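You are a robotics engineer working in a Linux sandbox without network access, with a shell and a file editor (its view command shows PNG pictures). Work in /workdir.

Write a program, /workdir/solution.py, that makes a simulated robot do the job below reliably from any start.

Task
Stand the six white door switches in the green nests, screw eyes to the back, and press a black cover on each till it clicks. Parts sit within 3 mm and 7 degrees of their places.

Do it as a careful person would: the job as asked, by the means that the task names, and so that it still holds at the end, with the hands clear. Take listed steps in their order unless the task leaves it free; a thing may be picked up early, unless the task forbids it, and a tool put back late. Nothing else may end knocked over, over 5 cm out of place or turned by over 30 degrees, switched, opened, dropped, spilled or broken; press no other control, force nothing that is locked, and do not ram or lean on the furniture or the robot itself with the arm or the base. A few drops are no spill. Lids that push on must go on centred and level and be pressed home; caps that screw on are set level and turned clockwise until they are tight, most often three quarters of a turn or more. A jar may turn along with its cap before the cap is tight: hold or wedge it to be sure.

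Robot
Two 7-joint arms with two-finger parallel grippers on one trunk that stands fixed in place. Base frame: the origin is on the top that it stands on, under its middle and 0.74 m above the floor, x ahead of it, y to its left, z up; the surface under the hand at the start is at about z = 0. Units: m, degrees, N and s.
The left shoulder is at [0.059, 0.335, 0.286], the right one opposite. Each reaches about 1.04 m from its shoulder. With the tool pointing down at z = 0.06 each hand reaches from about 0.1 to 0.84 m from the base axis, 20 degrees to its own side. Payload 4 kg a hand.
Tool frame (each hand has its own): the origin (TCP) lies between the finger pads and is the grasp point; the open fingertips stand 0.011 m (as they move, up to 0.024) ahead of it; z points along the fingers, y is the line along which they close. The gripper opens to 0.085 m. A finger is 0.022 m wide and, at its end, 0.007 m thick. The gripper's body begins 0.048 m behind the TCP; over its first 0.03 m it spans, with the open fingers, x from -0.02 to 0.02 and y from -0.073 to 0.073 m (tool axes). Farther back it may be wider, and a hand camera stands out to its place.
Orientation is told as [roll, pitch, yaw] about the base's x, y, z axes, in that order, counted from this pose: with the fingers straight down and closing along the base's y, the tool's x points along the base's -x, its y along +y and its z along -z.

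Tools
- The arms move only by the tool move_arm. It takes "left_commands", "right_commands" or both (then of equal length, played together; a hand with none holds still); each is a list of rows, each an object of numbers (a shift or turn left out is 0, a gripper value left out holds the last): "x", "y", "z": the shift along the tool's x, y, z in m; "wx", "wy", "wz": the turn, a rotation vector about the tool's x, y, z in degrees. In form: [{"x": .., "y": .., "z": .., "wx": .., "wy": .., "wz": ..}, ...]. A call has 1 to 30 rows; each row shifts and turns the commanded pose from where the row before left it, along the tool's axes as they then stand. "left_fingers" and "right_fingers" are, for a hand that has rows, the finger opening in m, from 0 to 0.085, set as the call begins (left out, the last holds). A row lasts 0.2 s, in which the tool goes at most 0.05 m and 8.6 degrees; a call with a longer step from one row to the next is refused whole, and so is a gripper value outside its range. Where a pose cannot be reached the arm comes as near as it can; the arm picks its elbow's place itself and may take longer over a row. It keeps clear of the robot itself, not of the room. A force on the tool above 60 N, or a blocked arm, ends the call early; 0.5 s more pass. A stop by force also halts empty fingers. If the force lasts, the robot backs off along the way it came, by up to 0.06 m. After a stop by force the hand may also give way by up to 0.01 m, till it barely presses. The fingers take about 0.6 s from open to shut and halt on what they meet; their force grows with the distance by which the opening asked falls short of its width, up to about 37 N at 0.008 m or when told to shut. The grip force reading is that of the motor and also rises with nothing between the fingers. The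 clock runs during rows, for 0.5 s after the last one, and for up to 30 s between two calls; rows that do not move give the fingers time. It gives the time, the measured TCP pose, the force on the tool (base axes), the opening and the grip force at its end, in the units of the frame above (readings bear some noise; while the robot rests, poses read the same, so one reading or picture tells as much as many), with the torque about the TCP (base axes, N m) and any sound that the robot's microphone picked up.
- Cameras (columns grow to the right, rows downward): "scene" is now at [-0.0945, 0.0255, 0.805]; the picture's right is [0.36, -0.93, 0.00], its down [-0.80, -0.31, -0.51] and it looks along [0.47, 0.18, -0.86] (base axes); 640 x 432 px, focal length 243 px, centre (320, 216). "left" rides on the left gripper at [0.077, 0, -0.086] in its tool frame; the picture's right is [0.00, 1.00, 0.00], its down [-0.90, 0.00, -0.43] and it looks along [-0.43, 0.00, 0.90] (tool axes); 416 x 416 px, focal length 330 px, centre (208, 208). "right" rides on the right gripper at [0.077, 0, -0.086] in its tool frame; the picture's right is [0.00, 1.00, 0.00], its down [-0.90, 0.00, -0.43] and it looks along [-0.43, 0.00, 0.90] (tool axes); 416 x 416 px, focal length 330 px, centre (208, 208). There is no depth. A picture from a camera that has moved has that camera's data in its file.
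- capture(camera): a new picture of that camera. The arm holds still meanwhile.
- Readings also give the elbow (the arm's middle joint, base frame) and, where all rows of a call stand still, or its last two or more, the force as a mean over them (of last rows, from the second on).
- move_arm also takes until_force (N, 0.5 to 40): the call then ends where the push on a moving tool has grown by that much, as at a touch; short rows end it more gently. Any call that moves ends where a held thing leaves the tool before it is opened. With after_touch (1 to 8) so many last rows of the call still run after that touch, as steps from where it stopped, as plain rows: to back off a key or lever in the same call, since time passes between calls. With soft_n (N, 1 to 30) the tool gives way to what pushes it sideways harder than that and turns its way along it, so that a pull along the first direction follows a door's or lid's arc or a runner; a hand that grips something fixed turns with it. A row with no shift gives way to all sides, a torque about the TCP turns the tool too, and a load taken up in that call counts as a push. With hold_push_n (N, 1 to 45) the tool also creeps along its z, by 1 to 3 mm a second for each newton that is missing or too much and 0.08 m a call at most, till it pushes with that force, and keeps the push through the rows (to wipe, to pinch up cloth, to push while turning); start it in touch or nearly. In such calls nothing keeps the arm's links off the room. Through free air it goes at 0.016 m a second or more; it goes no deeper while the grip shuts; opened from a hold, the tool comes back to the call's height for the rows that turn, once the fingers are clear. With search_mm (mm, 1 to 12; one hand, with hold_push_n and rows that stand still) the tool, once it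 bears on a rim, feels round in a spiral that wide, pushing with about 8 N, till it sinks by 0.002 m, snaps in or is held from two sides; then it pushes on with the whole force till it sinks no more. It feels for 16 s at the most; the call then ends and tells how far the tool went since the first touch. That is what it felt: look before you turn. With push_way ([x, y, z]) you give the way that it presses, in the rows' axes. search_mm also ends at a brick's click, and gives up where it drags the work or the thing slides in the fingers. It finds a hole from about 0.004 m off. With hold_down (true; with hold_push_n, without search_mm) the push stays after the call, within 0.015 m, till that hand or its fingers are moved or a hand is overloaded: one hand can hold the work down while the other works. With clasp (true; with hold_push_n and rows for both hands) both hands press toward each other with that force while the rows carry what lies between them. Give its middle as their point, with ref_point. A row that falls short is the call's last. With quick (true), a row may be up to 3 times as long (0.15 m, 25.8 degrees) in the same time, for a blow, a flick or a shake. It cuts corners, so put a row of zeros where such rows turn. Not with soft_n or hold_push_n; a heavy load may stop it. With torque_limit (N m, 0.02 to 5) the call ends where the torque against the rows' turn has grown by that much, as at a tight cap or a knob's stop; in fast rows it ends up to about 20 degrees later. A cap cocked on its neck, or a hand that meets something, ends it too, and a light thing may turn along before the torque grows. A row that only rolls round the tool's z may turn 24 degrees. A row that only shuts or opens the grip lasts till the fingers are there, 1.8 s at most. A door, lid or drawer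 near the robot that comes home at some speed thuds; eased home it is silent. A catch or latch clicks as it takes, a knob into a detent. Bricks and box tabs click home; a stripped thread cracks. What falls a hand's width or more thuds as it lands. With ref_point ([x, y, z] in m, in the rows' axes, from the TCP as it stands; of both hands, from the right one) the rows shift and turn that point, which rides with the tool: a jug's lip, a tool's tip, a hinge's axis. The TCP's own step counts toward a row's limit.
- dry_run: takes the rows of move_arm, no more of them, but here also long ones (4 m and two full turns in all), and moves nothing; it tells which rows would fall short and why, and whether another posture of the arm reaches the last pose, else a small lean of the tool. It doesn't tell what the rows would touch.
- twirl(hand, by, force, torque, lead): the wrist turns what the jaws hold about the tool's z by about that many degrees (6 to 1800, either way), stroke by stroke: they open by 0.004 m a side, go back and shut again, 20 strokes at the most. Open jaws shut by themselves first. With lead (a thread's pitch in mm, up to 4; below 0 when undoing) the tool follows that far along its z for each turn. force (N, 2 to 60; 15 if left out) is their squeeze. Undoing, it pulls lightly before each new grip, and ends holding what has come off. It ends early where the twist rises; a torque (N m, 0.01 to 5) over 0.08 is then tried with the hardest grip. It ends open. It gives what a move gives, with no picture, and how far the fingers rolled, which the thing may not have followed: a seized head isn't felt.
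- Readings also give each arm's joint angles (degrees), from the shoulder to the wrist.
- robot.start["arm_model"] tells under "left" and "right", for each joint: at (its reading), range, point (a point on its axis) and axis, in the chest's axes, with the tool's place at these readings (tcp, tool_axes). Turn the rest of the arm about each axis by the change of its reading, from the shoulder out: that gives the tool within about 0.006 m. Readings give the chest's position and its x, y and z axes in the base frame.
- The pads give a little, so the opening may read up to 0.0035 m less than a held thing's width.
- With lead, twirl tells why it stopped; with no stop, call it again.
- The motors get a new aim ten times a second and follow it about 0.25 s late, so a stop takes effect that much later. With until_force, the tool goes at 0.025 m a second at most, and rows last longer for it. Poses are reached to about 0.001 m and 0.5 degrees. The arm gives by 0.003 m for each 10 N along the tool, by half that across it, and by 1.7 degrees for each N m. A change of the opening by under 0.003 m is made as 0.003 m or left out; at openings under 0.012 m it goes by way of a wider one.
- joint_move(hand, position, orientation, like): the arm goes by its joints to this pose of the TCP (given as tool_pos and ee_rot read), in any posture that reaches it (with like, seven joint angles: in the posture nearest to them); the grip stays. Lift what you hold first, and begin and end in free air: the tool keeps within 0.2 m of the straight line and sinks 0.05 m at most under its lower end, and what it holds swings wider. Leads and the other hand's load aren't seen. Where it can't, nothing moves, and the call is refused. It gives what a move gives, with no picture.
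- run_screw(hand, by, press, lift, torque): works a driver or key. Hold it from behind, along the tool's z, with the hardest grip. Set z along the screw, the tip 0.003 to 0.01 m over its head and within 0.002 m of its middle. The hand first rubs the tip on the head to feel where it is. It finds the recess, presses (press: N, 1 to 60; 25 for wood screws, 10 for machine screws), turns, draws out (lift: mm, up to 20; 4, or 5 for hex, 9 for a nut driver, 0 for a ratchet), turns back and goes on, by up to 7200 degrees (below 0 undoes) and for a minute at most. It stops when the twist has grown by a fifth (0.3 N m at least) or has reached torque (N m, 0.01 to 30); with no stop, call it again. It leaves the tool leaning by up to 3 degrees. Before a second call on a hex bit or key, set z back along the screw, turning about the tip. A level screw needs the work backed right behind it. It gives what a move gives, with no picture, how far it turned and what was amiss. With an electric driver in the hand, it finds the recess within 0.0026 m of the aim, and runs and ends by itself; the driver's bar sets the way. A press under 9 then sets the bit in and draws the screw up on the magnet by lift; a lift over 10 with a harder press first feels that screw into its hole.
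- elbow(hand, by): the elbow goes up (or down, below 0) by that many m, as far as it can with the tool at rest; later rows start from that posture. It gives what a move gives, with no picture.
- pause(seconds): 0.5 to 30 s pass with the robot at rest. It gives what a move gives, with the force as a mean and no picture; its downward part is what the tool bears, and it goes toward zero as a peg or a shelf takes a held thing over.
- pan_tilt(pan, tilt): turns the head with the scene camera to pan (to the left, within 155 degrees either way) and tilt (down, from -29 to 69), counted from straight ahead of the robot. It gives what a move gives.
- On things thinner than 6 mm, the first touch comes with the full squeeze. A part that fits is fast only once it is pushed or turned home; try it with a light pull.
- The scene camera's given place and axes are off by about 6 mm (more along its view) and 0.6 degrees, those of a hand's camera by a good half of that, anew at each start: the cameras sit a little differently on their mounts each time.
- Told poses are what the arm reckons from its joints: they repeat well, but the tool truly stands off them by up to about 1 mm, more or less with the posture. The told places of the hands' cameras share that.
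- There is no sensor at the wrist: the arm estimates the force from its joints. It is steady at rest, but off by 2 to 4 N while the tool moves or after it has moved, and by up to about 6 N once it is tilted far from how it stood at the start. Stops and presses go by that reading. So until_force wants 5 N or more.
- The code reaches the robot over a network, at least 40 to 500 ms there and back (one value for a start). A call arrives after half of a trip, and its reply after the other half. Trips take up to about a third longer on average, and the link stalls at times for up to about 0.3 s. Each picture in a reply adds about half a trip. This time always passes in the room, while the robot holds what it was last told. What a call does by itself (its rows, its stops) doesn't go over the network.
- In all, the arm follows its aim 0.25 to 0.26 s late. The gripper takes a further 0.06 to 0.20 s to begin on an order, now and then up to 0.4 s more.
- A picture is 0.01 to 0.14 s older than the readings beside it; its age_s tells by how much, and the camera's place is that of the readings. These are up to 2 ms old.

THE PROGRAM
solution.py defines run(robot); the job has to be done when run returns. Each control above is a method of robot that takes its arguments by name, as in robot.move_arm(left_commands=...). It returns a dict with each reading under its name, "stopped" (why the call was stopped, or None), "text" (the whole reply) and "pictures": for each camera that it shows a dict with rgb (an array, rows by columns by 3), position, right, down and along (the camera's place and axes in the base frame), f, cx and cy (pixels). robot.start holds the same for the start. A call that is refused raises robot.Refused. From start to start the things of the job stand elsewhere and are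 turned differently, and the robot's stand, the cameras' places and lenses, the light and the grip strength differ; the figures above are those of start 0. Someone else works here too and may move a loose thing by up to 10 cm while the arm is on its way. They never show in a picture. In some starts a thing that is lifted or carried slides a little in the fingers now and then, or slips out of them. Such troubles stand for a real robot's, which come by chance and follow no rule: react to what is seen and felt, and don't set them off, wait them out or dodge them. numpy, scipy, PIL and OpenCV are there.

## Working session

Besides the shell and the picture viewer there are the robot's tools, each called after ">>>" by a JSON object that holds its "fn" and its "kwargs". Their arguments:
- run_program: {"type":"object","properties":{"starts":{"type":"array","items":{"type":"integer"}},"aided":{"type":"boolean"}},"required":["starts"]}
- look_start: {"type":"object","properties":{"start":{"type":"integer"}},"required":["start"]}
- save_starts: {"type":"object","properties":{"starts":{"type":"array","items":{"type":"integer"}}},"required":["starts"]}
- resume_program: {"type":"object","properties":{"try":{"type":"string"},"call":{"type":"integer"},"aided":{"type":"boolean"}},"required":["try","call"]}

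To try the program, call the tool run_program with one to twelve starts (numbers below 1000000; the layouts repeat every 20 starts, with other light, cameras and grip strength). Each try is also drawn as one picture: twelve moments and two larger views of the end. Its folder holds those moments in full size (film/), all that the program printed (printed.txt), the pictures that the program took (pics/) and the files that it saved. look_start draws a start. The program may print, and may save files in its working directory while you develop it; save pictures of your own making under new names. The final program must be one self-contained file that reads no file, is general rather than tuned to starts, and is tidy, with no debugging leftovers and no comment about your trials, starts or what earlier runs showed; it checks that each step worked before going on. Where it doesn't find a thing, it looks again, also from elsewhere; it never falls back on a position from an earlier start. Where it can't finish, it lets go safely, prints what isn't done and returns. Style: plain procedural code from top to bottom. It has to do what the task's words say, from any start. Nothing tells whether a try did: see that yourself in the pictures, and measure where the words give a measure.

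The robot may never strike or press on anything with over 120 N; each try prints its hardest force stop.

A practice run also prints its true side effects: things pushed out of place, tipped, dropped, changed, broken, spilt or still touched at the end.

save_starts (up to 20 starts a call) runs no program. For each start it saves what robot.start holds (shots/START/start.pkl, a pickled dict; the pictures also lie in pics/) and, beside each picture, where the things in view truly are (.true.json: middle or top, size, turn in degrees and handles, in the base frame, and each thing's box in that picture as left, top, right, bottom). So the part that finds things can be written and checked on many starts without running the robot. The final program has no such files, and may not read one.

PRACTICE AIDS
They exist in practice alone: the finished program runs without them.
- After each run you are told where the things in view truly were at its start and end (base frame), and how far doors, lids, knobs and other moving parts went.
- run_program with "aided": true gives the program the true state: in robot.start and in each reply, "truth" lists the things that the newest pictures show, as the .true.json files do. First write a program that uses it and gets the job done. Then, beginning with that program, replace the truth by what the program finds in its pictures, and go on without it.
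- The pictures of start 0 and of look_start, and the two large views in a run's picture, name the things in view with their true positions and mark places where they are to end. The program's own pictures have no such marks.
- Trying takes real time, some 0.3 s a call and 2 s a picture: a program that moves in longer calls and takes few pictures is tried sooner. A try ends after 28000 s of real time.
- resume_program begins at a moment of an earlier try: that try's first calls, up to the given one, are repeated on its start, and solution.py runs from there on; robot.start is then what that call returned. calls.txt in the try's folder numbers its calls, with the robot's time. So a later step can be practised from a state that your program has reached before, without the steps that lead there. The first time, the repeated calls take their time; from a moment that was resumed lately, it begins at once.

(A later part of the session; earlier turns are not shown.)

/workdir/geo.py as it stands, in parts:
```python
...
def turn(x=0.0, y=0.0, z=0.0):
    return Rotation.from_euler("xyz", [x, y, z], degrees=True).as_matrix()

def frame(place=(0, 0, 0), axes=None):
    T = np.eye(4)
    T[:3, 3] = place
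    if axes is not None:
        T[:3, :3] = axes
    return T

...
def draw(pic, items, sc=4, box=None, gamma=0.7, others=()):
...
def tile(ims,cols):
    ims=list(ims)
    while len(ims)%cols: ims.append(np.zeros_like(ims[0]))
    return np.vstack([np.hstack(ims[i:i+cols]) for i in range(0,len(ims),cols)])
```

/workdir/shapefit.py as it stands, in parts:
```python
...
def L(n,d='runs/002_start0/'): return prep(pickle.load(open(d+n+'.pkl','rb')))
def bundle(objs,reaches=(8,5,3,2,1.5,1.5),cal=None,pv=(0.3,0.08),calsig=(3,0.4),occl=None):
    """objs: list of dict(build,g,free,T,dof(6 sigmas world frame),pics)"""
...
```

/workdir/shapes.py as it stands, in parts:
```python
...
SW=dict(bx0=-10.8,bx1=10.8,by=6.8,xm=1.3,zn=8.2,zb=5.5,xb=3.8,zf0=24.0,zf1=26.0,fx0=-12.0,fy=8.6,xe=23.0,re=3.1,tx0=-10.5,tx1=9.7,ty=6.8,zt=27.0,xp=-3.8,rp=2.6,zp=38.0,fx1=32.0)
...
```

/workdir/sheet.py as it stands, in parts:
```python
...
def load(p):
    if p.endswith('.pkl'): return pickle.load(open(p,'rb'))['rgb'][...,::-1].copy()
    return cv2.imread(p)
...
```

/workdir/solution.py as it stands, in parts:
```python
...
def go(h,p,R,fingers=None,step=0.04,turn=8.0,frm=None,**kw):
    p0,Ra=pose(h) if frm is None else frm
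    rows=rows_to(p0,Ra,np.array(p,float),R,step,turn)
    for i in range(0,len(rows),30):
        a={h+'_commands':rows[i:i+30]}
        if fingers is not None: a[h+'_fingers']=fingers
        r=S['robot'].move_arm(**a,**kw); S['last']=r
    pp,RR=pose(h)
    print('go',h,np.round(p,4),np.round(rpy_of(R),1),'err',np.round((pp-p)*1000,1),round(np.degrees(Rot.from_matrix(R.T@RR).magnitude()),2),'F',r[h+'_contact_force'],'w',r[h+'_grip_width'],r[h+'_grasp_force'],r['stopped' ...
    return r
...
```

```bash
cd /workdir; df -h . | tail -1; cat > sf6.py <<'E'
from shapefit import *
SW.update(bx0=-11.45,bx1=11.45,by=6.8,xm=1.0,zn=8.2,zb=6.4,xb=4,zf0=24.5,zf1=26.1,fx0=-13.3,fy=8.75,xe=22.5,re=3.4,tx0=-11.4,tx1=9.0,ty=7.1,zt=27.3,xp=-4.5,rp=2.6,zp=38.5,fx1=30.8)
cal=[0.67,-1.18,-5.41,0.28,0.13,0.04]
S=dict(build=switch,g=dict(SW),free=[],T=frame((225.9,-76.6,3.5),turn(0,43.08,0.64)),dof=[9,9,9,.01,.01,3],pics=[L(f'sw{i}') for i in range(7)],sp=0.7)
S2=dict(build=switch,g=dict(SW),free=[],T=frame((279.3,183.2,10),turn(0,0,0)),dof=[2,2,2,.5,.5,1],pics=[L('g8','runs/004_start0/')],sp=0.7)
kw=dict(cal=cal,calsig=(.001,.001))
bundle([S,S2],reaches=(5,3,2),**kw); S['T']=S['Tf']; S2['T']=S2['Tf']
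S['free']=[k for k in SW if k not in('bx1',)]
bundle([S],reaches=(2,1.5,1.5),**kw)
S2['g']=S['g']; bundle([S2],reaches=(2,1.5),**kw)
cv2.imwrite('v/a.png',tile([draw(p,[(o['s'],M)],3.3) for o in (S,S2) for p,M in zip(o['pics'],o['M'])],4))
E
python3 sf6.py | grep -v reach | tail -4; python3 - <<'E'
import pickle,math,numpy as np
for s in range(20):
    r=pickle.load(open(f'/workdir/shots/{s}/start.pkl','rb'))
    o=[]
    for h,y in (('left',330),('right',-330)):
        p=np.array(r[h+'_tool_pos'])*1000; j=r[h+'_joint angles']
        rel=(r[h+'_ee_rot'][2]-math.degrees(math.atan2(p[1]-y,p[0]-60)))%360
        o+=[p.round().astype(int).tolist(),round(rel),round(j[4]+j[6])]
    print(s,o,np.round(r['chest position'],3))
print(r['arm_model']['left'].keys() if hasattr(r['arm_model']['left'],'keys') else ''); print(str(r['arm_model']['left'])[:900])
E
```

```text
/dev/vda        252G  1.5G   80G   2% /
pose [226.02 -76.74   3.82] [ 0.   43.08  0.56]
{'bx0': -11.56, 'bx1': 11.45, 'by': 6.78, 'xm': 0.87, 'zn': 8.2, 'zb': 6.47, 'xb': 3.82, 'zf0': 24.55, 'zf1': 26.01, 'fx0': -13.18, 'fy': 8.72, 'xe': 22.39, 're': 3.48, 'tx0': -12.01, 'tx1': 8.87, 'ty': 7.18, 'zt': 27.35, 'xp': -4.62, 'rp': 2.61, 'zp': 38.52, 'fx1': 30.61}
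pose [278.77 183.83  11.53] [-0.04 -0.82 -0.08]
{'bx0': -11.56, 'bx1': 11.45, 'by': 6.78, 'xm': 0.87, 'zn': 8.2, 'zb': 6.47, 'xb': 3.82, 'zf0': 24.55, 'zf1': 26.01, 'fx0': -13.18, 'fy': 8.72, 'xe': 22.39, 're': 3.48, 'tx0': -12.01, 'tx1': 8.87, 'ty': 7.18, 'zt': 27.35, 'xp': -4.62, 'rp': 2.61, 'zp': 38.52, 'fx1': 30.61}
0 [[496, 566, 257], 332, -154, [376, -13, 260], 315, 135] [-0.    -0.     0.286]
1 [[440, 448, 252], 343, -161, [373, -45, 322], 318, 138] [-0.    -0.     0.286]
2 [[476, 619, 297], 325, -148, [376, 15, 301], 312, 133] [0.    0.    0.286]
3 [[388, 380, 322], 351, 177, [373, -45, 288], 318, 138] [-0.    -0.     0.286]
4 [[375, 503, 355], 331, -150, [374, 40, 268], 310, 131] [-0.     0.     0.286]
5 [[463, 520, 281], 335, -155, [375, 27, 291], 311, 131] [-0.    -0.     0.286]
6 [[378, 509, 355], 331, -150, [375, 38, 330], 311, 131] [-0.    -0.     0.286]
7 [[482, 251, 316], 11, 170, [447, -108, 280], 330, 151] [ 0.    -0.     0.286]
8 [[439, 611, 264], 323, -144, [374, 42, 331], 310, 130] [-0.    -0.     0.286]
9 [[408, 211, 272], 19, 159, [495, -225, 283], 346, 169] [-0.     0.     0.286]
10 [[457, 398, 356], 350, -169, [456, -56, 254], 326, 147] [ 0.    -0.     0.286]
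11 [[449, 452, 263], 343, -161, [376, 10, 322], 313, 133] [ 0.    -0.     0.286]
12 [[495, 397, 271], 351, -171, [454, -74, 339], 327, 147] [0.    0.    0.286]
13 [[479, 406, 320], 350, -169, [375, -28, 300], 316, 136] [-0.     0.     0.286]
14 [[482, 401, 287], 350, -170, [537, -87, 273], 333, 158] [0.    0.    0.286]
15 [[458, 428, 256], 346, -164, [369, -73, 335], 320, 140] [-0.     0.     0.286]
16 [[480, 332, 354], 360, 182, [452, -89, 269], 328, 150] [0.    0.    0.286]
17 [[396, 467, 346], 338, -155, [372, 53, 294], 309, 129] [0.    0.    0.286]
18 [[466, 591, 266], 327, -149, [376, -7, 344], 314, 135] [ 0.    -0.     0.286]
19 [[397, 372, 308], 353, 181, [376, 12, 257], 313, 133] [ 0.    -0.     0.286]
dict_keys(['at', 'range', 'point', 'axis', 'slides', 'tcp', 'tool_axes'])
{'at': [106.39, -32.79, 79.93, 102.58, 32.45, 84.74, 148.26], 'range': [[-175.0, 175.0], [-126.0, 126.0], [-175.0, 175.0], [2.0, 145.0], [-175.0, 175.0], [-117.0, 117.0], [-175.0, 175.0]], 'point': [[0.06, 0.33, -0.1283], [0.0652, 0.3285, 0.0], [0.1034, 0.436, 0.1769], [0.133, 0.5406, 0.3571], [0.3073, 0.427, 0.3416], [0.397, 0.3716, 0.332], [0.3972, 0.3715, 0.1646]], 'axis': [[0.0, 0.0, -1.0], [0.9593, -0.2823, 0.0], [0.1529, 0.5196, 0.8406], [0.4013, 0.7447, -0.5333], [0.8481, -0.522, -0.0906], [0.5242, 0.8516, 0.0012], [0.0015, 0.0005, -1.0]], 'slides': [False, False, False, False, False, False, False], 'tcp': [0.3974, 0.3716, 0.0225], 'tool_axes': [[-1.0, -0.0022, -0.0015], [-0.0022, 1.0, 0.0005], [0.0015, 0.0005, -1.0]]}
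```

View /workdir/v/a.png

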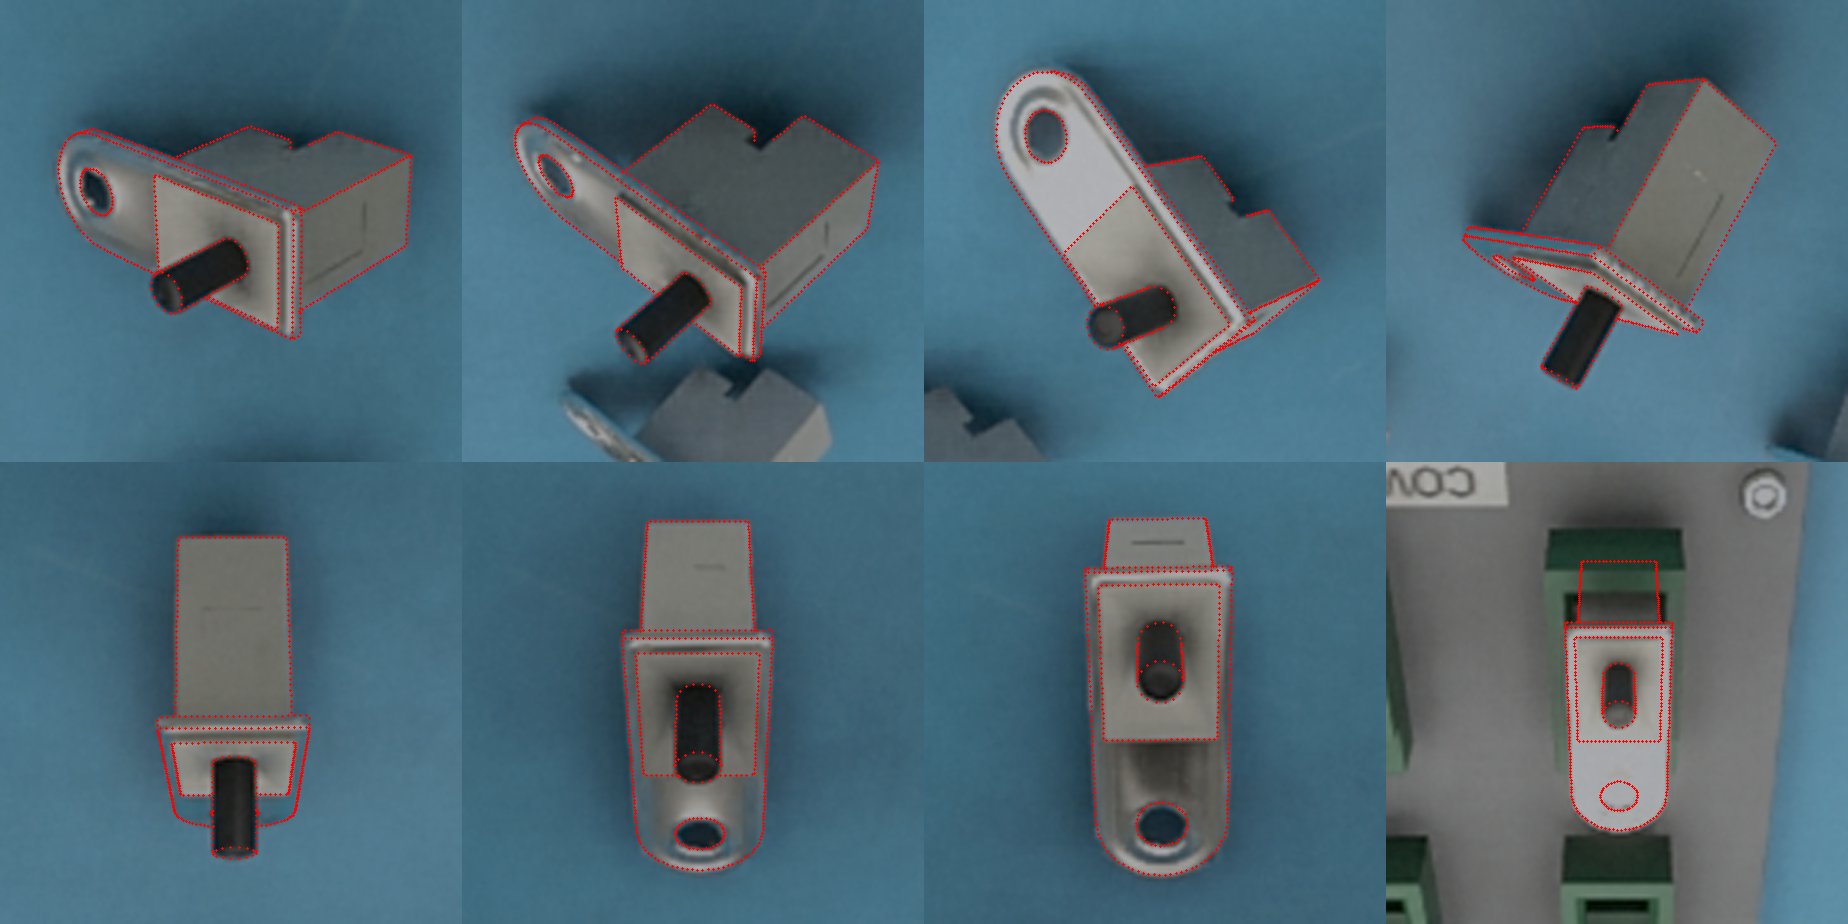

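```bash
mkdir -p /workdir/src && cd /workdir/src && cat > 1_shapes.py <<'E'
"""Stand six door switches in the nests of the fixture and press a cover on each.

Lengths are in mm and angles in degrees. A pose is a 4 x 4 matrix, in the base frame unless said otherwise.
Things are found by fitting the edges of their known shapes to the pictures of the hand cameras.
"""
import math
from functools import lru_cache
from itertools import islice, product
from types import SimpleNamespace as Record

import cv2
import numpy as np
from scipy.spatial.transform import Rotation


# ---------------------------------------------------------------- poses

def turn(x=0.0, y=0.0, z=0.0):
    return Rotation.from_euler("xyz", [x, y, z], degrees=True).as_matrix()


def frame(place=(0, 0, 0), axes=None):
    pose = np.eye(4)
    pose[:3, 3] = place
    if axes is not None:
        pose[:3, :3] = axes
    return pose


def inv(pose):
    return frame(-pose[:3, :3].T @ pose[:3, 3], pose[:3, :3].T)


def apply(pose, points):
    return np.asarray(points, float) @ pose[:3, :3].T + pose[:3, 3]


def raised(pose, by):
    return frame((0, 0, by)) @ pose


def nudge(step):
    """The pose change for a shift and a rotation vector."""
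    return frame(step[:3], Rotation.from_rotvec(step[3:], degrees=True).as_matrix())


def gap(start, end):
    """The shift and the rotation vector from one pose to another, in the axes of the first."""
    change = inv(start) @ end
    return np.r_[change[:3, 3], Rotation.from_matrix(change[:3, :3]).as_rotvec(degrees=True)]


def close(one, other, mm, degrees):
    step = gap(one, other)
    return length(step[:3]) <= mm and length(step[3:]) <= degrees


def length(vectors):
    return np.linalg.norm(vectors, axis=-1)


def unit(vectors):
    return vectors / np.maximum(length(vectors), 1e-9)[..., None]


def swing(start, end):
    """The rotation vector that takes one direction to another by the shortest way."""
    axis = np.cross(start, end)
    return unit(axis) * math.degrees(math.atan2(length(axis), np.dot(start, end)))


# ---------------------------------------------------------------- shapes

UP = np.array([0.0, 0.0, 1.0])


def rect(x0, x1, half):
    return np.array([[x0, -half], [x1, -half], [x1, half], [x0, half]], float)


def arc(x, y, radius, start=0, end=337.5, count=16):
    angles = np.radians(np.linspace(start, end, count))
    return np.c_[x + radius * np.cos(angles), y + radius * np.sin(angles)]


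def at_height(outline, z):
    return np.c_[outline, np.full(len(outline), float(z))]


def solid(outline, z0, z1, upper=None, show=("bottom", "top", "side"), skip=lambda a, b: False):
    """A convex piece over an anticlockwise outline. An edge is its two ends and the normals of its two faces."""
    low, high = at_height(outline, z0), at_height(outline if upper is None else upper, z1)
    side = unit(np.cross(np.roll(low, -1, 0) - low, high - low))
    edges = []
    for i in range(len(low)):
        kinds = dict(bottom=(low[i - 1], low[i], -UP, side[i - 1]), top=(high[i - 1], high[i], UP, side[i - 1]),
                     side=(low[i], high[i], side[i - 1], side[i]))
        edges += [kinds[name] for name in show if not skip(*kinds[name][:2])]
    planes = np.r_[np.c_[side, (side * low).sum(1)], [[0, 0, 1, z1], [0, 0, -1, -z0]]]
    return Record(edges=edges, planes=[planes], corners=[np.r_[low, high]])


def rim(outline, z):
    """The outline of a hole in a level face."""
    points = at_height(outline, z)
    return Record(edges=[(points[i - 1], points[i], UP, 0 * UP) for i in range(len(points))], planes=[], corners=[])


def moved(piece, pose):
    axes, place = pose[:3, :3], pose[:3, 3]
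    return Record(edges=[(apply(pose, a), apply(pose, b), axes @ m, axes @ n) for a, b, m, n in piece.edges],
                  planes=[np.c_[p[:, :3] @ axes.T, p[:, 3] + p[:, :3] @ axes.T @ place] for p in piece.planes],
                  corners=[apply(pose, corners) for corners in piece.corners])


def shape_of(pieces, spacing):
    """Join pieces into a shape: points along its edges, and its convex bodies as planes and as corners."""
    rows = []
    for a, b, m, n in (edge for piece in pieces for edge in piece.edges):
        count = max(1, round(length(b - a) / spacing))
        rows += [np.r_[a + (b - a) * (i + 0.5) / count, unit(b - a), m, n] for i in range(count)]
    rows = np.array(rows)
    corners = [c for piece in pieces for c in piece.corners]
    return Record(points=rows[:, :3], ways=rows[:, 3:6], normals=(rows[:, 6:9], rows[:, 9:]), corners=corners,
                  planes=[p for piece in pieces for p in piece.planes], hull=np.vstack(corners))


NESTS = [frame((x, y, 0)) for x in (37, -37) for y in (54, 0, -54)]
PLATE = rect(-71.4, 79.6, 87.5)
PLATE_TOP = 10.0


def fixture_shape():
    """The origin is on the bench under the middle of the six pockets; x points to the pins that bear the eyes."""
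    nest = [solid(rect(-17.8, 17.8, 12), PLATE_TOP, 26, skip=lambda a, b: min(a[0], b[0]) > 0 and a[2] < 25),
            rim(rect(-13.8, 13.8, 8.9), 26),
            solid(rect(17.8, 30, 12), PLATE_TOP, 21, skip=lambda a, b: max(a[0], b[0]) < 19),
            solid(arc(23.7, 0, 4.25), 21, 34.3, show=["top"])]
    plate = solid(PLATE, 0, PLATE_TOP, show=["top", "side"])
    return shape_of([plate] + [moved(piece, place) for place in NESTS for piece in nest], 2.0)


def switch_shape():
    """The origin is under the middle of the body; x points to the screw eye and z along the plunger."""
    flange = np.r_[[[-13.2, -8.7]], arc(21.9, 0, 8.7, -90, 90, 13), [[-13.2, 8.7]]]
    return shape_of([
        solid(rect(-11.5, 0.9, 6.8), 0, 24.5, show=["bottom", "side"], skip=lambda a, b: a[0] > 0 and b[2] > 20),
        solid(rect(0.88, 0.9, 6.8), 0, 6.5, show=["side"], skip=lambda a, b: a[0] < 0.89),
        solid(rect(0.9, 3.8, 6.8), 8.2, 24.5, show=[]),
        solid(rect(3.8, 11.5, 6.8), 6.5, 24.5, show=["bottom", "side"], skip=lambda a, b: a[0] < 4 and b[2] > 20),
        solid(flange, 24.5, 26),
        rim(arc(22.4, 0, 3.5), 26),
        solid(rect(-11.9, 8.9, 7.2), 26, 27.3, show=["top"]),
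        solid(arc(-4.6, 0, 2.6), 27.3, 38.5)], 1.0)


def cover_shape():
    """The origin is under the middle; x points to the hole and z along the boot."""
    square_end = np.r_[arc(-20.4, 6.6, 4.2, 90, 180, 5), arc(-20.4, -6.6, 4.2, 180, 270, 5), [[0.4, -10.8], [0.4, 10.8]]]
    round_end = np.r_[[[0.4, -10.8]], arc(13.9, 0, 10.8, -90, 90, 13), [[0.4, 10.8]]]
    return shape_of([
        solid(square_end, 0, 5.6, skip=lambda a, b: min(a[0], b[0]) > 0),
        solid(round_end, 0, 6.8, skip=lambda a, b: max(a[0], b[0]) < 1 and a[2] < 1),
        rim(arc(13.8, 0, 4.8), 6.8),
        solid(arc(-13.6, 0, 10.7), 5.6, 9, show=[]),
        solid(arc(-13.6, 0, 10.7), 9, 15.4, arc(-13.6, 0, 5.65), show=["bottom", "side"]),
        solid(arc(-13.6, 0, 4.9), 15.4, 18.7, show=["top", "side"])], 1.0)


def fingertip(opening):
    """How far the fingertips stand ahead of the TCP."""
    return math.sqrt(57.15 ** 2 - (opening / 2 - 5.5) ** 2) - 32.4


@lru_cache(None)
def pads_shape(opening):
    """The two finger pads, in the tool frame."""
    tip, inner, outer = fingertip(opening), opening / 2 + 0.2, opening / 2 + 6.85
    root = tip - 37.4
    outline = np.r_[[[-10.9, root], [10.9, root]], arc(6, tip - 4.9, 4.9, 0, 90, 4), arc(-6, tip - 4.9, 4.9, 90, 180, 4)]
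    pieces = []
    for side in (1, -1):
        pad = solid(outline, *sorted((side * inner, side * outer)),
                    skip=lambda a, b: min(a[0], b[0]) < (10.8 if a[2] == b[2] == side * outer else 0 if a[2] != b[2] else -99))
        seam = side * (inner + 1.5)
        pad.edges.append((np.array([10.9, root, seam]), np.array([10.9, tip - 4.9, seam]), np.eye(3)[0], 0 * UP))
        pieces.append(moved(pad, frame(axes=turn(90))))
    return shape_of(pieces, 1.0)


def finger_pieces(opening):
    """Bodies that enclose the fingers, their links and the palm, in the tool frame."""
    tip, y = fingertip(opening), opening / 2
    knuckle = 60 + 13 * math.sin(opening / 54)
    outlines = [([(y, tip - 38), (y + 7.2, tip - 38), (y + 7.2, tip), (y, tip)], 11),
                ([(y + 7, tip - 40), (y + 15, tip - 40), (y + 13.5, tip - 6), (y + 7, tip - 6)], 8),
                ([(6, -85), (45, -92), (knuckle, -78), (y + 31, tip - 44), (y + 10, tip - 36), (y, tip - 42)], 20)]
    across = frame(axes=[[0, 0, 1], [1, 0, 0], [0, 1, 0]])
    finger = [moved(solid(np.array(outline, float), -half, half), across) for outline, half in outlines]
    return finger + [moved(piece, frame(axes=turn(z=180))) for piece in finger] + [solid(rect(-20, 20, 26), -100, -48)]


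@lru_cache(None)
def fingers_shape(opening):
    return shape_of(finger_pieces(opening), 4.0)


@lru_cache(None)
def hand_points(opening):
    """Points all over the gripper, its cameras and the wrist, in the tool frame."""
    rest = [solid(arc(0, 0, 41), -250, -98), solid(arc(0, 0, 52), -360, -250),
            solid(rect(35, 97, 18), -125, -82), solid(rect(30, 80, 48), -172, -135)]
    fingers = fingers_shape(opening)
    return np.r_[fingers.points, fingers.hull, shape_of(rest, 10.0).points]


# ---------------------------------------------------------------- what is known of the robot and the parts

DOWN = np.diag([-1.0, 1.0, -1.0])
MOUNT = frame((77, 0, -86), turn(y=-25.5) @ turn(z=90))
SIDE = dict(left=1, right=-1)
SHOULDER = {hand: np.array([60.0, 330.0 * side, 286.0]) for hand, side in SIDE.items()}
WRIST = np.array([0.0, 0.0, -309.0])
OPEN = 85


def grasp(tip, axes, width):
    """A way to hold a part: the pose of the tool in the part's frame when the fingertips end at tip."""
    return Record(pose=frame(tip - axes[:, 2] * fingertip(width), axes), width=width, opening=round(width + 15))


def cross_grasps(leans, tip_of, width):
    """Grasps that close along a part's y, with the wrist leaning to its x and the camera on either side."""
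    return [grasp(np.array(tip_of(lean)), turn(y=lean) @ DOWN @ turn(z=flip), width) for flip in (0, 180) for lean in leans]


def corner_drop(lean):
    return 11 * abs(math.sin(math.radians(lean)))


def switch_tip(lean):
    return 0.5, 0, 17.8 + corner_drop(lean)


def cover_tip(lean):
    return -3 - 0.15 * lean, 0, 1.4 + corner_drop(lean)


FIXTURE = fixture_shape()

# seat: the pose in its nest; hover: the height over it at which the part is still free to move sideways;
# rests: how it can lie on the bench; fitting: grasps to fit it with; others: grasps that serve only to shift it.
SWITCH = Record(name="switch", shape=switch_shape(), middle=np.array([2.0, 0, 17]), seat=frame((0, 0, PLATE_TOP)), hover=21,
                rests=[turn(y=43), turn(y=-94), turn(x=95), turn(x=-95), turn(y=160)],
                fitting=cross_grasps((-15, -24, -33, -43, -5), switch_tip, 17.6),
                others=cross_grasps((-55, -70), switch_tip, 17.6))
COVER = Record(name="cover", shape=cover_shape(), middle=np.array([-2.0, 0, 6]), seat=frame((9, 0, 33)), hover=19,
               rests=[turn(), turn(y=162), turn(x=100), turn(x=-100)],
               fitting=cross_grasps((0, -10, 10), cover_tip, 22.4),
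               others=cross_grasps((-20, 20, -32, 32, -45, 45), cover_tip, 22.4))

job = Record()


E
cat > 2_vision.py <<'E'
# ---------------------------------------------------------------- fitting shapes to pictures

def picture(shot, hand, tool, opening):
    """A picture with its brightness evened out, the pixels that aren't blue bench, and the edges by direction."""
    rgb = cv2.GaussianBlur(shot["rgb"].astype(np.float32), (0, 0), 0.5)
    red, green, blue = np.moveaxis(cv2.GaussianBlur(rgb, (0, 0), 0.7), 2, 0)
    tint = (blue - red) / (blue + red + 10)
    bluish = (tint > 0.6 * np.percentile(tint, 95)) & (blue > green) & (blue > 0.6 * np.percentile(blue, 90))
    bench_tint, bench_blue = (np.median(tint[bluish]), np.median(blue[bluish])) if bluish.any() else (1.0, 255.0)
    other = np.maximum((0.8 - tint / bench_tint) / 0.4, (0.55 - blue / bench_blue) / 0.25)
    greens = green > 1.06 * np.maximum(red, blue) + 2
    rgb *= 200 / bench_blue
    return Record(hand=hand, tool=tool, opening=opening, camera=tool @ job.mount[hand], rgb=rgb, greens=greens,
                  other=np.maximum(np.clip(other, 0, 1), greens), edges=edge_maps(rgb), size=np.array(blue.shape[::-1]),
                  focal=shot["f"], centre=np.array([shot["cx"], shot["cy"]]) - 0.5)


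def edge_maps(rgb):
    """How clearly each pixel lies on an edge, for eight directions of the edge's normal."""
    soft = cv2.GaussianBlur(np.sqrt(rgb + 8), (0, 0), 0.7)
    across, down = (cv2.Sobel(soft, cv2.CV_32F, *order, scale=1 / 8) for order in ((1, 0), (0, 1)))
    slope = [length(across * math.cos(angle) + down * math.sin(angle)) for angle in np.arange(8) * math.pi / 8]
    return np.array([cv2.GaussianBlur(np.tanh(np.maximum(slope[i] - slope[i - 4], 0) / 0.5), (0, 0), 0.6) for i in range(8)])


def project(pic, points):
    """Pixels of points that are given in the camera's frame."""
    return points[..., :2] / np.maximum(points[..., 2:], 1) * pic.focal + pic.centre


def pixel_normals(pic, points, ways):
    along = unit(project(pic, points + 0.1 * ways) - project(pic, points))
    return np.stack([-along[..., 1], along[..., 0]], -1)


def on_level(pic, pixels, z):
    """Where the rays through pixels meet the height z."""
    flat = (np.asarray(pixels, float) - pic.centre) / pic.focal
    rays = np.concatenate([flat, np.ones_like(flat[..., :1])], -1) @ pic.camera[:3, :3].T
    return pic.camera[:3, 3] + rays * (z - pic.camera[2, 3]) / np.minimum(rays[..., 2:], -0.05)


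def hidden(points, eye, shape):
    """Which points have a body of the shape between them and the eye."""
    behind = np.zeros(len(points), bool)
    for planes in shape.planes:
        rate = (eye - points) @ planes[:, :3].T
        part = (planes[:, 3] - 0.1 - points @ planes[:, :3].T) / np.where(np.abs(rate) < 1e-9, 1e-9, rate)
        enter, leave = np.where(rate < 0, part, -np.inf).max(1), np.where(rate >= 0, part, np.inf).min(1)
        behind |= (enter < leave) & (leave > 0) & (enter < 1)
    return behind


def visible(pic, shape, pose, blockers):
    """The indices of the shape's edge points that the picture shows. A blocker is a shape and its pose."""
    eye = apply(inv(pose), pic.camera[:3, 3])
    sight = unit(eye - shape.points)
    first, second = ((sight * normal).sum(1) for normal in shape.normals)
    crease = (shape.normals[0] * shape.normals[1]).sum(1) < 0.8
    pixels = project(pic, apply(inv(pic.camera) @ pose, shape.points))
    index = np.flatnonzero(((first * second < 0) | crease & (np.maximum(first, second) > 0))
                           & (np.abs((sight * shape.ways).sum(1)) < 0.97)
                           & (pixels > 4).all(1) & (pixels < pic.size - 5).all(1))
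    for other, place in [(shape, pose)] + blockers:
        index = index[~hidden(apply(inv(place) @ pose, shape.points[index]), apply(inv(place), pic.camera[:3, 3]), other)]
    return index


def edge_score(pic, points, ways):
    """How well edge points in the camera's frame lie on edges of the picture, from 0 to 1."""
    normals = pixel_normals(pic, points, ways)
    direction = np.rint(np.arctan2(normals[..., 1], normals[..., 0]) * 8 / math.pi).astype(int) % 8
    pixels = np.clip(np.rint(project(pic, points)), 0, pic.size - 1).astype(int)
    return pic.edges[direction, pixels[..., 1], pixels[..., 0]].sum(-1) / max(points.shape[-2], 30)


def find_edges(pic, points, ways, reach):
    """For each point, the nearest clear edge within reach pixels along its normal: place, normal and weight."""
    pixels, normals = project(pic, points), pixel_normals(pic, points, ways)
    offsets = np.arange(-reach - 1.5, reach + 1.51, 0.5)
    profile = 0
    for aside in (-1, 0, 1):
        grid = ((pixels + aside * normals[:, ::-1] * (1, -1))[:, None] + offsets[:, None] * normals[:, None]).astype(np.float32)
        profile = profile + cv2.remap(pic.rgb, grid[..., 0], grid[..., 1], cv2.INTER_CUBIC, borderMode=cv2.BORDER_REPLICATE) / 3
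    slope, offsets = length(profile[:, 3:] - profile[:, :-3]), (offsets[3:] + offsets[:-3]) / 2
    inner = slope[:, 1:-1]
    worth = np.sqrt(inner) * np.exp(-(offsets[1:-1] / reach) ** 2) * (inner >= slope[:, :-2]) * (inner > slope[:, 2:])
    best = worth.argmax(1) + 1
    before, peak, after = (slope[np.arange(len(best)), best + k] for k in (-1, 0, 1))
    weights = np.clip((peak - 4) / 14, 0, 1) * (worth.max(1) > 0)
    offset = offsets[best] + np.clip(0.25 * (before - after) / np.minimum(before - 2 * peak + after, -1e-6), -0.5, 0.5)
    return pixels + offset[:, None] * normals, normals, weights


def refine(pics, shape, pose, pivot, spread, blockers, start=(0,) * 6, reaches=(4, 3, 2, 1.5)):
    """Pull a shape onto the edges of the pictures; gives its pose and its edge score.

    It shifts and turns in the pivot's frame, where spread says how uncertain the given pose is.
    """
    step, local, prior = np.array(start, float), inv(pivot) @ pose, np.diag(1 / np.square(spread))
    views = []
    for pic in pics:
        index = visible(pic, shape, pivot @ nudge(step) @ local, blockers(pic))
        if len(index) > 20:
            views.append((pic, inv(pic.camera) @ pivot, apply(local, shape.points[index]), shape.ways[index] @ local[:3, :3].T))

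    def in_camera(to_camera, points, ways):
        whole = to_camera @ nudge(step)
        return apply(whole, points), ways @ whole[:3, :3].T

    for reach in reaches:
        found = [find_edges(view[0], *in_camera(*view[1:]), reach) for view in views]
        for _ in range(3):
            normal_matrix, pull = prior.copy(), -prior @ step
            for (pic, to_camera, points, ways), (pixels, normals, weights) in zip(views, found):
                seen = in_camera(to_camera, points, ways)[0]
                miss = ((project(pic, seen) - pixels) * normals).sum(1)
                by_shift = np.c_[normals, -(normals * seen[:, :2]).sum(1) / seen[:, 2]] * pic.focal / seen[:, 2:]
                by_shift = by_shift @ to_camera[:3, :3]
                slopes = np.c_[by_shift, np.radians(np.cross(points @ nudge(step)[:3, :3].T, by_shift))]
                weighted = slopes.T * (0.7 * weights / (1 + (miss / (0.3 * reach)) ** 2) ** 2)
                normal_matrix, pull = normal_matrix + weighted @ slopes, pull - weighted @ miss
            step += np.linalg.solve(normal_matrix, pull)
    scores = [edge_score(view[0], *in_camera(*view[1:])) for view in views]
    return pivot @ nudge(step) @ local, float(np.mean(scores)) if scores else 0.0


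def search(pics, shape, pose, pivot, spread, blockers, grid, tries=3):
    """Like refine, but from the best of a grid of steps, which gives the values for each of the six freedoms."""
    steps, local = np.array(list(product(*grid)), float), inv(pivot) @ pose
    turns = Rotation.from_rotvec(steps[:, 3:], degrees=True).as_matrix().transpose(0, 2, 1)
    scores = np.zeros(len(steps))
    for pic in pics:
        index = visible(pic, shape, pose, blockers(pic))
        index = index[::len(index) // 100 + 1]
        to_camera = inv(pic.camera) @ pivot
        points = apply(to_camera, apply(local, shape.points[index]) @ turns + steps[:, None, :3])
        scores += edge_score(pic, points, shape.ways[index] @ local[:3, :3].T @ turns @ to_camera[:3, :3].T)
    fits = [refine(pics, shape, pose, pivot, spread, blockers)]
    for _ in range(tries):
        best = steps[scores.argmax()]
        fits.append(refine(pics, shape, pose, pivot, spread, blockers, best, (3, 2, 2, 1.5)))
        scores[length((steps - best) / spread) < 0.6] = 0
    return max(fits, key=lambda fit: fit[1])


def span(half, step):
    return np.arange(-half, half + 0.01, step)


def silhouette(pic, things, grow=0, corner=(0, 0), size=None):
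    """The pixels that things cover, each a shape and its pose, in the whole picture or in a window of it."""
    mask = np.zeros(tuple(pic.size if size is None else size)[::-1], np.uint8)
    for shape, pose in things:
        to_camera = inv(pic.camera) @ pose
        for corners in shape.corners:
            pixels = np.clip(project(pic, apply(to_camera, corners)) - corner, -2e4, 2e4)
            cv2.fillConvexPoly(mask, cv2.convexHull(np.rint(pixels * 8).astype(np.int32)), 1, shift=3)
    return grown(mask, grow)


def grown(mask, by):
    return cv2.dilate(mask.astype(np.uint8), disc(by)) > 0


def disc(radius):
    return cv2.getStructuringElement(cv2.MORPH_ELLIPSE, (2 * radius + 1,) * 2)


# ---------------------------------------------------------------- the map of the bench

CELL = 2.0
MAP_CORNER = np.array([-300.0, -900.0])
MAP_SIZE = (900, 600)
TALLEST = 280.0


def cells(points):
    """Column and row in the map; columns run along x."""
    return np.clip((points[..., :2] - MAP_CORNER) / CELL, 0, np.array(MAP_SIZE[::-1]) - 1).astype(np.int32)


def from_above(pic, image, z=0.0):
    """An image in the picture's pixels, laid onto the map at the height z."""
    box = np.array([[0, 0], [1, 0], [1, 1], [0, 1]]) * 100.0 + pic.centre - 50
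    places = (on_level(pic, box, z)[:, :2] - MAP_CORNER) / CELL - 0.5
    warp = cv2.getPerspectiveTransform(box.astype(np.float32), places.astype(np.float32))
    return cv2.warpPerspective(image.astype(np.float32), warp, MAP_SIZE[::-1])


def large_regions(mask, area):
    _, labels, stats, _ = cv2.connectedComponentsWithStats(mask.astype(np.uint8))
    return mask & (stats[:, cv2.CC_STAT_AREA] > area)[labels]


def height_map(without=None):
    """How high things stand on the bench. Large unknown regions count as boards that rise towards the back."""
    taken = cv2.morphologyEx((~job.free).astype(np.uint8), cv2.MORPH_OPEN, disc(2)) > 0
    large = large_regions(taken, 6000 / CELL ** 2)
    column = np.arange(MAP_SIZE[1])
    depth = (column - np.maximum.accumulate(np.where(large, -MAP_SIZE[1], column), axis=1)) * CELL
    heights = cv2.dilate(np.where(large, np.minimum(15 + 2.75 * depth, TALLEST), 30 * taken).astype(np.float32), disc(2))
    bodies = [apply(pose, corners) for shape, pose in fixed_things() + loose_things(without) for corners in shape.corners]
    bodies += [at_height(arc(*shoulder[:2], 50), 400) for shoulder in SHOULDER.values()]
    known = np.zeros(MAP_SIZE, np.float32)
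    for body in sorted(bodies, key=lambda body: body[:, 2].max()):
        cv2.fillConvexPoly(known, cv2.convexHull(cells(body)), float(body[:, 2].max()))
    return np.maximum(heights, cv2.dilate(known, disc(1)))


def room(heights, points, pose):
    """The least height of the tool's points over what is below them."""
    placed = apply(pose, points)
    column, row = cells(placed).T
    return (placed[:, 2] - heights[row, column]).min()


# ---------------------------------------------------------------- finding things

def fixed_things():
    if job.fixture is None:
        return []
    return [(FIXTURE, job.fixture)] + [(part.kind.shape, job.fixture @ part.pose) for nest in job.fitted for part in nest]


def loose_things(without=None):
    return [(part.kind.shape, part.pose) for part in job.loose if part is not without]


def hand_things(pic):
    held = [(job.held.kind.shape, pic.tool @ job.held.pose)] if job.held else []
    return [(fingers_shape(round(pic.opening)), pic.tool)] + held


def calibrate(pics):
    """Find where a camera truly sits on its hand, from the pads in pictures at different openings."""
    hand = pics[0].hand
    trials = [Record(**{**vars(pic), "camera": frame((0, 1000 * i, 0)) @ MOUNT}) for i, pic in enumerate(pics)]
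    mounts = []
    for pic in trials:
        pic.camera = MOUNT
        pose, score = search([pic], pads_shape(pic.opening), np.eye(4), MOUNT, (3, 3, 6, 0.35, 0.35, 0.35), lambda _: [],
                             (span(8, 0.5), span(8, 0.5), span(15, 1.5), [0], [0], [0]))
        mounts.append((gap(MOUNT, inv(pose) @ MOUNT), score))
        note("calibrate", hand, pic.opening, mounts[-1][0].round(2), round(score, 2))  #D
    if min(score for _, score in mounts) > 0.4 and length(np.ptp([step[:3] for step, _ in mounts], axis=0)) < 1.5:
        job.mount[hand] = MOUNT @ nudge(np.mean([step for step, _ in mounts], 0))
        job.calibrated.add(hand)


def find_fixture(pics):
    """Find the pattern of the six green nests, then fit the fixture's shape there."""
    best = (0.35, None, None)
    for pic in pics:
        greens = from_above(pic, pic.greens, 22)
        for yaw in span(40, 5):
            pattern = np.zeros((131, 131), np.float32)
            for outline, value in [(apply(nest, at_height(rect(-19, 31, 13), 0)), 1) for nest in [np.eye(4)]][:0] + \
                    [(at_height(PLATE, 0), -1)] + [(apply(nest, at_height(rect(-19, 31, 13), 0)), 1) for nest in NESTS]:
                cv2.fillConvexPoly(pattern, np.rint((outline @ turn(z=yaw).T)[:, :2] / CELL + 65).astype(np.int32), value)
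            pattern /= np.where(pattern > 0, (pattern > 0).sum(), (pattern < 0).sum())
            _, score, _, corner = cv2.minMaxLoc(cv2.matchTemplate(greens, pattern, cv2.TM_CCORR))
            if score > best[0]:
                best = (score, pic, frame((*(MAP_CORNER + (np.array(corner) + 65.5) * CELL), 0), turn(z=yaw)))
    score, pic, pose = best
    note("nest pattern", round(score, 2), pose)  #D
    if pic:
        pose, score = search([pic], FIXTURE, pose, pose, (6, 6, 0.5, 0.05, 0.05, 4), hand_things,
                             (span(9, 1.5), span(9, 1.5), [0], [0], [0], span(4, 1)))
        note("fixture", round(score, 2), pose)  #D
        job.fixture = pose if score > 0.3 else None


def refit_fixture(pic):
    """Bring the fixture's pose into line with this picture; says whether it was seen."""
    pose, score = refine([pic], FIXTURE, job.fixture, job.fixture, (3, 3, 1.5, 0.15, 0.15, 1),
                         lambda pic: hand_things(pic) + fixed_things()[1:], reaches=(8, 5, 3, 2, 1.5))
    note("  refit fixture", round(score, 2), pose)  #D
    show(pic, FIXTURE, pose, hand_things(pic) + fixed_things()[1:])  #D
    if score > 0.3:
        job.fixture = pose
    return score > 0.3


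def middle(part):
    return apply(part.pose, part.kind.middle)


def resting(kind, axes, place, floor=0.0):
    """The pose of a part that lies on the floor with its middle over a place."""
    origin = np.asarray(place[:2]) - (axes @ kind.middle)[:2]
    return frame((*origin, floor - (kind.shape.hull @ axes[2]).min()), axes)


def fit_loose(pic, kind, pose, evidence):
    """Fit a part on the bench. Its score joins the edges with how well it covers a patch that isn't bench."""
    pivot = frame(apply(pose, kind.middle))
    pose, edges = refine([pic], kind.shape, pose, pivot, (4, 4, 0.7, 1, 1, 8), hand_things)
    mask = silhouette(pic, [(kind.shape, pose)])
    inside, around = evidence[mask], evidence[grown(mask, 4) & ~grown(mask, 1)]
    part = Record(kind=kind, pose=pose, seen=pic, score=0.0)
    if np.count_nonzero(inside) > 0.7 * max(len(inside), 30) and mask[[0, -1]].sum() + mask[:, [0, -1]].sum() == 0:
        filled, spilt = (inside > 0).sum() / np.count_nonzero(inside), (around > 0).mean()
        part.score = edges * filled * (1 - spilt)
        part.detail = (round(edges, 2), round(filled, 2), round(spilt, 2), np.percentile(pic.rgb[mask][:, 0], [20, 50, 80]).round())  #D
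    return part


def recognise(pic, box, evidence):
    """The part that best explains the patch in a box of the picture."""
    corner, end = np.maximum(box[:2] - 25, 0), np.minimum(box[:2] + box[2:] + 25, pic.size)
    place = on_level(pic, box[:2] + box[2:] / 2, 8)
    half = math.ceil(36 * pic.focal / apply(inv(pic.camera), place)[2] * 1.2)
    window = np.pad(evidence[corner[1]:end[1], corner[0]:end[0]], half)[25:-25, 25:-25]
    centre = np.rint(box[:2] + box[2:] / 2)
    guesses = []
    for kind in (SWITCH, COVER):
        for rest, yaw in product(kind.rests, range(0, 360, 15)):
            axes = turn(z=yaw) @ rest
            mask = silhouette(pic, [(kind.shape, resting(kind, axes, place))], 0, centre - half, (2 * half + 1,) * 2)
            _, score, _, spot = cv2.minMaxLoc(cv2.matchTemplate(window, mask.astype(np.float32), cv2.TM_CCORR))
            guesses.append((score, kind, resting(kind, axes, on_level(pic, corner + spot + 25, 8))))
    guesses.sort(key=lambda guess: -guess[0])
    return max((fit_loose(pic, kind, pose, evidence) for _, kind, pose in guesses[:10]), key=lambda part: part.score)


def take_stock(pic):
    """Bring the list of loose parts and the map into line with a picture."""
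    on_bench = cells(on_level(pic, np.dstack(np.meshgrid(*map(np.arange, pic.size))), 0))
    usable = ~silhouette(pic, hand_things(pic), 4) & ~silhouette(pic, fixed_things(), 2)
    job.free |= from_above(pic, usable & (pic.other < 0.5) | silhouette(pic, fixed_things(), 3)) > 0.5
    evidence = np.where(usable, np.where(pic.other > 0.5, 1, -1), 0).astype(np.float32)

    def accept(part):
        job.loose = [other for other in job.loose if length(middle(other) - middle(part)) > 16] + [part]
        mask = silhouette(pic, [(part.kind.shape, part.pose)], 2)
        job.free |= from_above(pic, grown(mask, 2)) > 0.5
        evidence[mask] = 0
        note("  see", part.kind.name, round(part.score, 2), part.detail, part.pose)  #D
        show(pic, part.kind.shape, part.pose, hand_things(pic))  #D

    for part in list(job.loose):
        again = fit_loose(pic, part.kind, part.pose, evidence)
        inside = evidence[silhouette(pic, [(part.kind.shape, part.pose)])]
        if again.score > SURE:
            accept(again)
        elif len(inside) > 100 and (inside < 0).mean() > 0.6:
            job.loose = [other for other in job.loose if other is not part]
            note("  gone", part.kind.name, part.pose)  #D

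    patches = cv2.morphologyEx((evidence > 0).astype(np.uint8), cv2.MORPH_OPEN, disc(1))
    count, labels, stats, centres = cv2.connectedComponentsWithStats(patches)
    for label in range(1, count):
        mm_per_pixel = apply(inv(pic.camera), on_level(pic, centres[label], 8))[2] / pic.focal
        box, area = stats[label, :4], stats[label, 4] * mm_per_pixel ** 2
        whole = (box[:2] > 0).all() and (box[:2] + box[2:] < pic.size).all()
        if whole and 250 < area < 3500 and box[2:].max() * mm_per_pixel < 120 and mm_per_pixel < 1.6:
            part = recognise(pic, box, evidence)
            if part.score > LIKELY:
                accept(part)
            else:
                job.free &= from_above(pic, labels == label) < 0.5
                note("  unknown", part.kind.name, round(part.score, 2), getattr(part, "detail", ""), round(area), part.pose)  #D


SURE, LIKELY = 0.5, 0.3


def find_in_hand(pic):
    """Fit the held part between the pads, where it may have slid or turned; says whether it was seen."""
    part, hold = job.held, job.held.grasp
    pivot = pic.tool @ frame((0, 0, fingertip(hold.width) - 4))
    pose, score = search([pic], part.kind.shape, pic.tool @ part.pose, pivot, (3, 0.3, 2, 1, 5, 0.7),
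                         lambda pic: [(pads_shape(round(pic.opening, 1)), pic.tool)],
                         (span(8, 1), [0], span(8, 1), [0], span(24, 3), [0]))
    note("  in hand", round(score, 2), gap(pivot, pose @ inv(pic.tool @ part.pose) @ pivot).round(2))  #D
    show(pic, part.kind.shape, pose, [(pads_shape(round(pic.opening, 1)), pic.tool)])  #D
    if score > 0.3:
        part.pose = inv(pic.tool) @ pose
    return score > 0.3


def find_in_nest(pic, kind, nest):
    """The part's pose on the fixture if the picture shows it seated in this nest."""
    seat = job.fixture @ NESTS[nest] @ kind.seat
    blockers = hand_things(pic) + fixed_things()
    pose, score = refine([pic], kind.shape, seat, seat @ frame(kind.middle), (1.5, 1.5, 1.5, 3, 3, 3), lambda _: blockers,
                         reaches=(5, 3, 2, 1.5))
    note("  in nest", kind.name, nest, round(score, 2), gap(seat, pose).round(2))  #D
    show(pic, kind.shape, pose, blockers)  #D
    return inv(job.fixture) @ pose if score > 0.3 and close(seat, pose, 2.5, 5) else None


E
cat > 3_moves.py <<'E'
# ---------------------------------------------------------------- moving

def tool_pose(hand):
    return frame(np.array(job.reading[hand + "_tool_pos"]) * 1000, turn(*job.reading[hand + "_ee_rot"]) @ DOWN)


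def grip_width(hand):
    return job.reading[hand + "_grip_width"] * 1000


def rows(start, path):
    steps = [gap(a, b) * (0.001, 0.001, 0.001, 1, 1, 1) for a, b in zip([start] + path, path)]
    return [dict(zip(("x", "y", "z", "wx", "wy", "wz"), map(float, step))) for step in steps]


def move(hand, path, **options):
    """Play a list of poses; says whether it ran to its end."""
    for i in range(0, len(path), 30):
        part = path[i:i + 30]
        job.reading = job.robot.move_arm(**{hand + "_commands": rows(job.aim[hand], part)}, **options)
        job.heard += str(job.reading.get("heard", ""))
        note("    move", hand, len(part), options, part[-1], "err", (tool_pose(hand) - part[-1])[:3, 3].round(1), round(length(gap(part[-1], tool_pose(hand))[3:]), 1), "F", job.reading[hand + "_contact_force"], "w", round(grip_width(hand), 1), job.reading["stopped"], job.reading.get("heard", ""), quiet=not (job.reading["stopped"] or job.reading.get("heard") or not close(part[-1], tool_pose(hand), 1.5, 1)))  #D
        job.aim[hand] = tool_pose(hand) if job.reading["stopped"] else part[-1]
        if job.reading["stopped"]:
            return False
    return True


def line(start, end, stride=40.0):
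    step = gap(start, end)
    count = max(1, math.ceil(length(step[:3]) / stride), math.ceil(length(step[3:]) / 8))
    return [start @ nudge(step * (i + 1) / count) for i in range(count)]


def arrive(hand, path):
    """Follow a path through free air to its very end. The aim is kept in step with the readings."""
    goal = path[-1]
    for _ in range(3):
        if not move(hand, path + [goal]):
            return False
        miss = gap(goal, tool_pose(hand))
        if close(goal, tool_pose(hand), 1.5, 1):
            job.aim[hand] = goal @ nudge(0.3 * miss)
            return True
        job.aim[hand] = tool_pose(hand)
        if length(miss[:3]) > 25:
            break
        path = line(job.aim[hand], goal)
    return False


def go_straight(hand, goal):
    return arrive(hand, line(job.aim[hand], goal))


def feel_to(hand, goal, force=8, stride=5):
    """Go straight to a pose, but stop at a touch; says whether there was none."""
    return move(hand, line(job.aim[hand], goal, stride), until_force=force)


def set_fingers(hand, opening):
    if opening == 0 or abs(grip_width(hand) - opening) > 2:
        move(hand, [job.aim[hand]], **{hand + "_fingers": opening / 1000})


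def polar(hand, pose):
    """The wrist's distance and bearing from the shoulder, the TCP's height, the tool's lean, and its roll from that bearing.

    The wrist can't roll through the bearing itself, so paths are made in these terms, with the roll between 0 and 360.
    """
    x, y, _ = apply(pose, WRIST) - SHOULDER[hand]
    lean = swing(-UP, pose[:3, 2])
    upright = nudge(np.r_[0, 0, 0, -lean])[:3, :3] @ pose[:3, :3] @ DOWN
    bearing = math.degrees(math.atan2(y, x))
    roll = (math.degrees(math.atan2(upright[1, 0], upright[0, 0])) - bearing) % 360
    return np.array([math.hypot(x, y), bearing, pose[2, 3], lean[0], lean[1], roll])


def from_polar(hand, values):
    distance, bearing, z, lean_x, lean_y, roll = values
    axes = nudge(np.array([0, 0, 0, lean_x, lean_y, 0]))[:3, :3] @ turn(z=bearing + roll) @ DOWN
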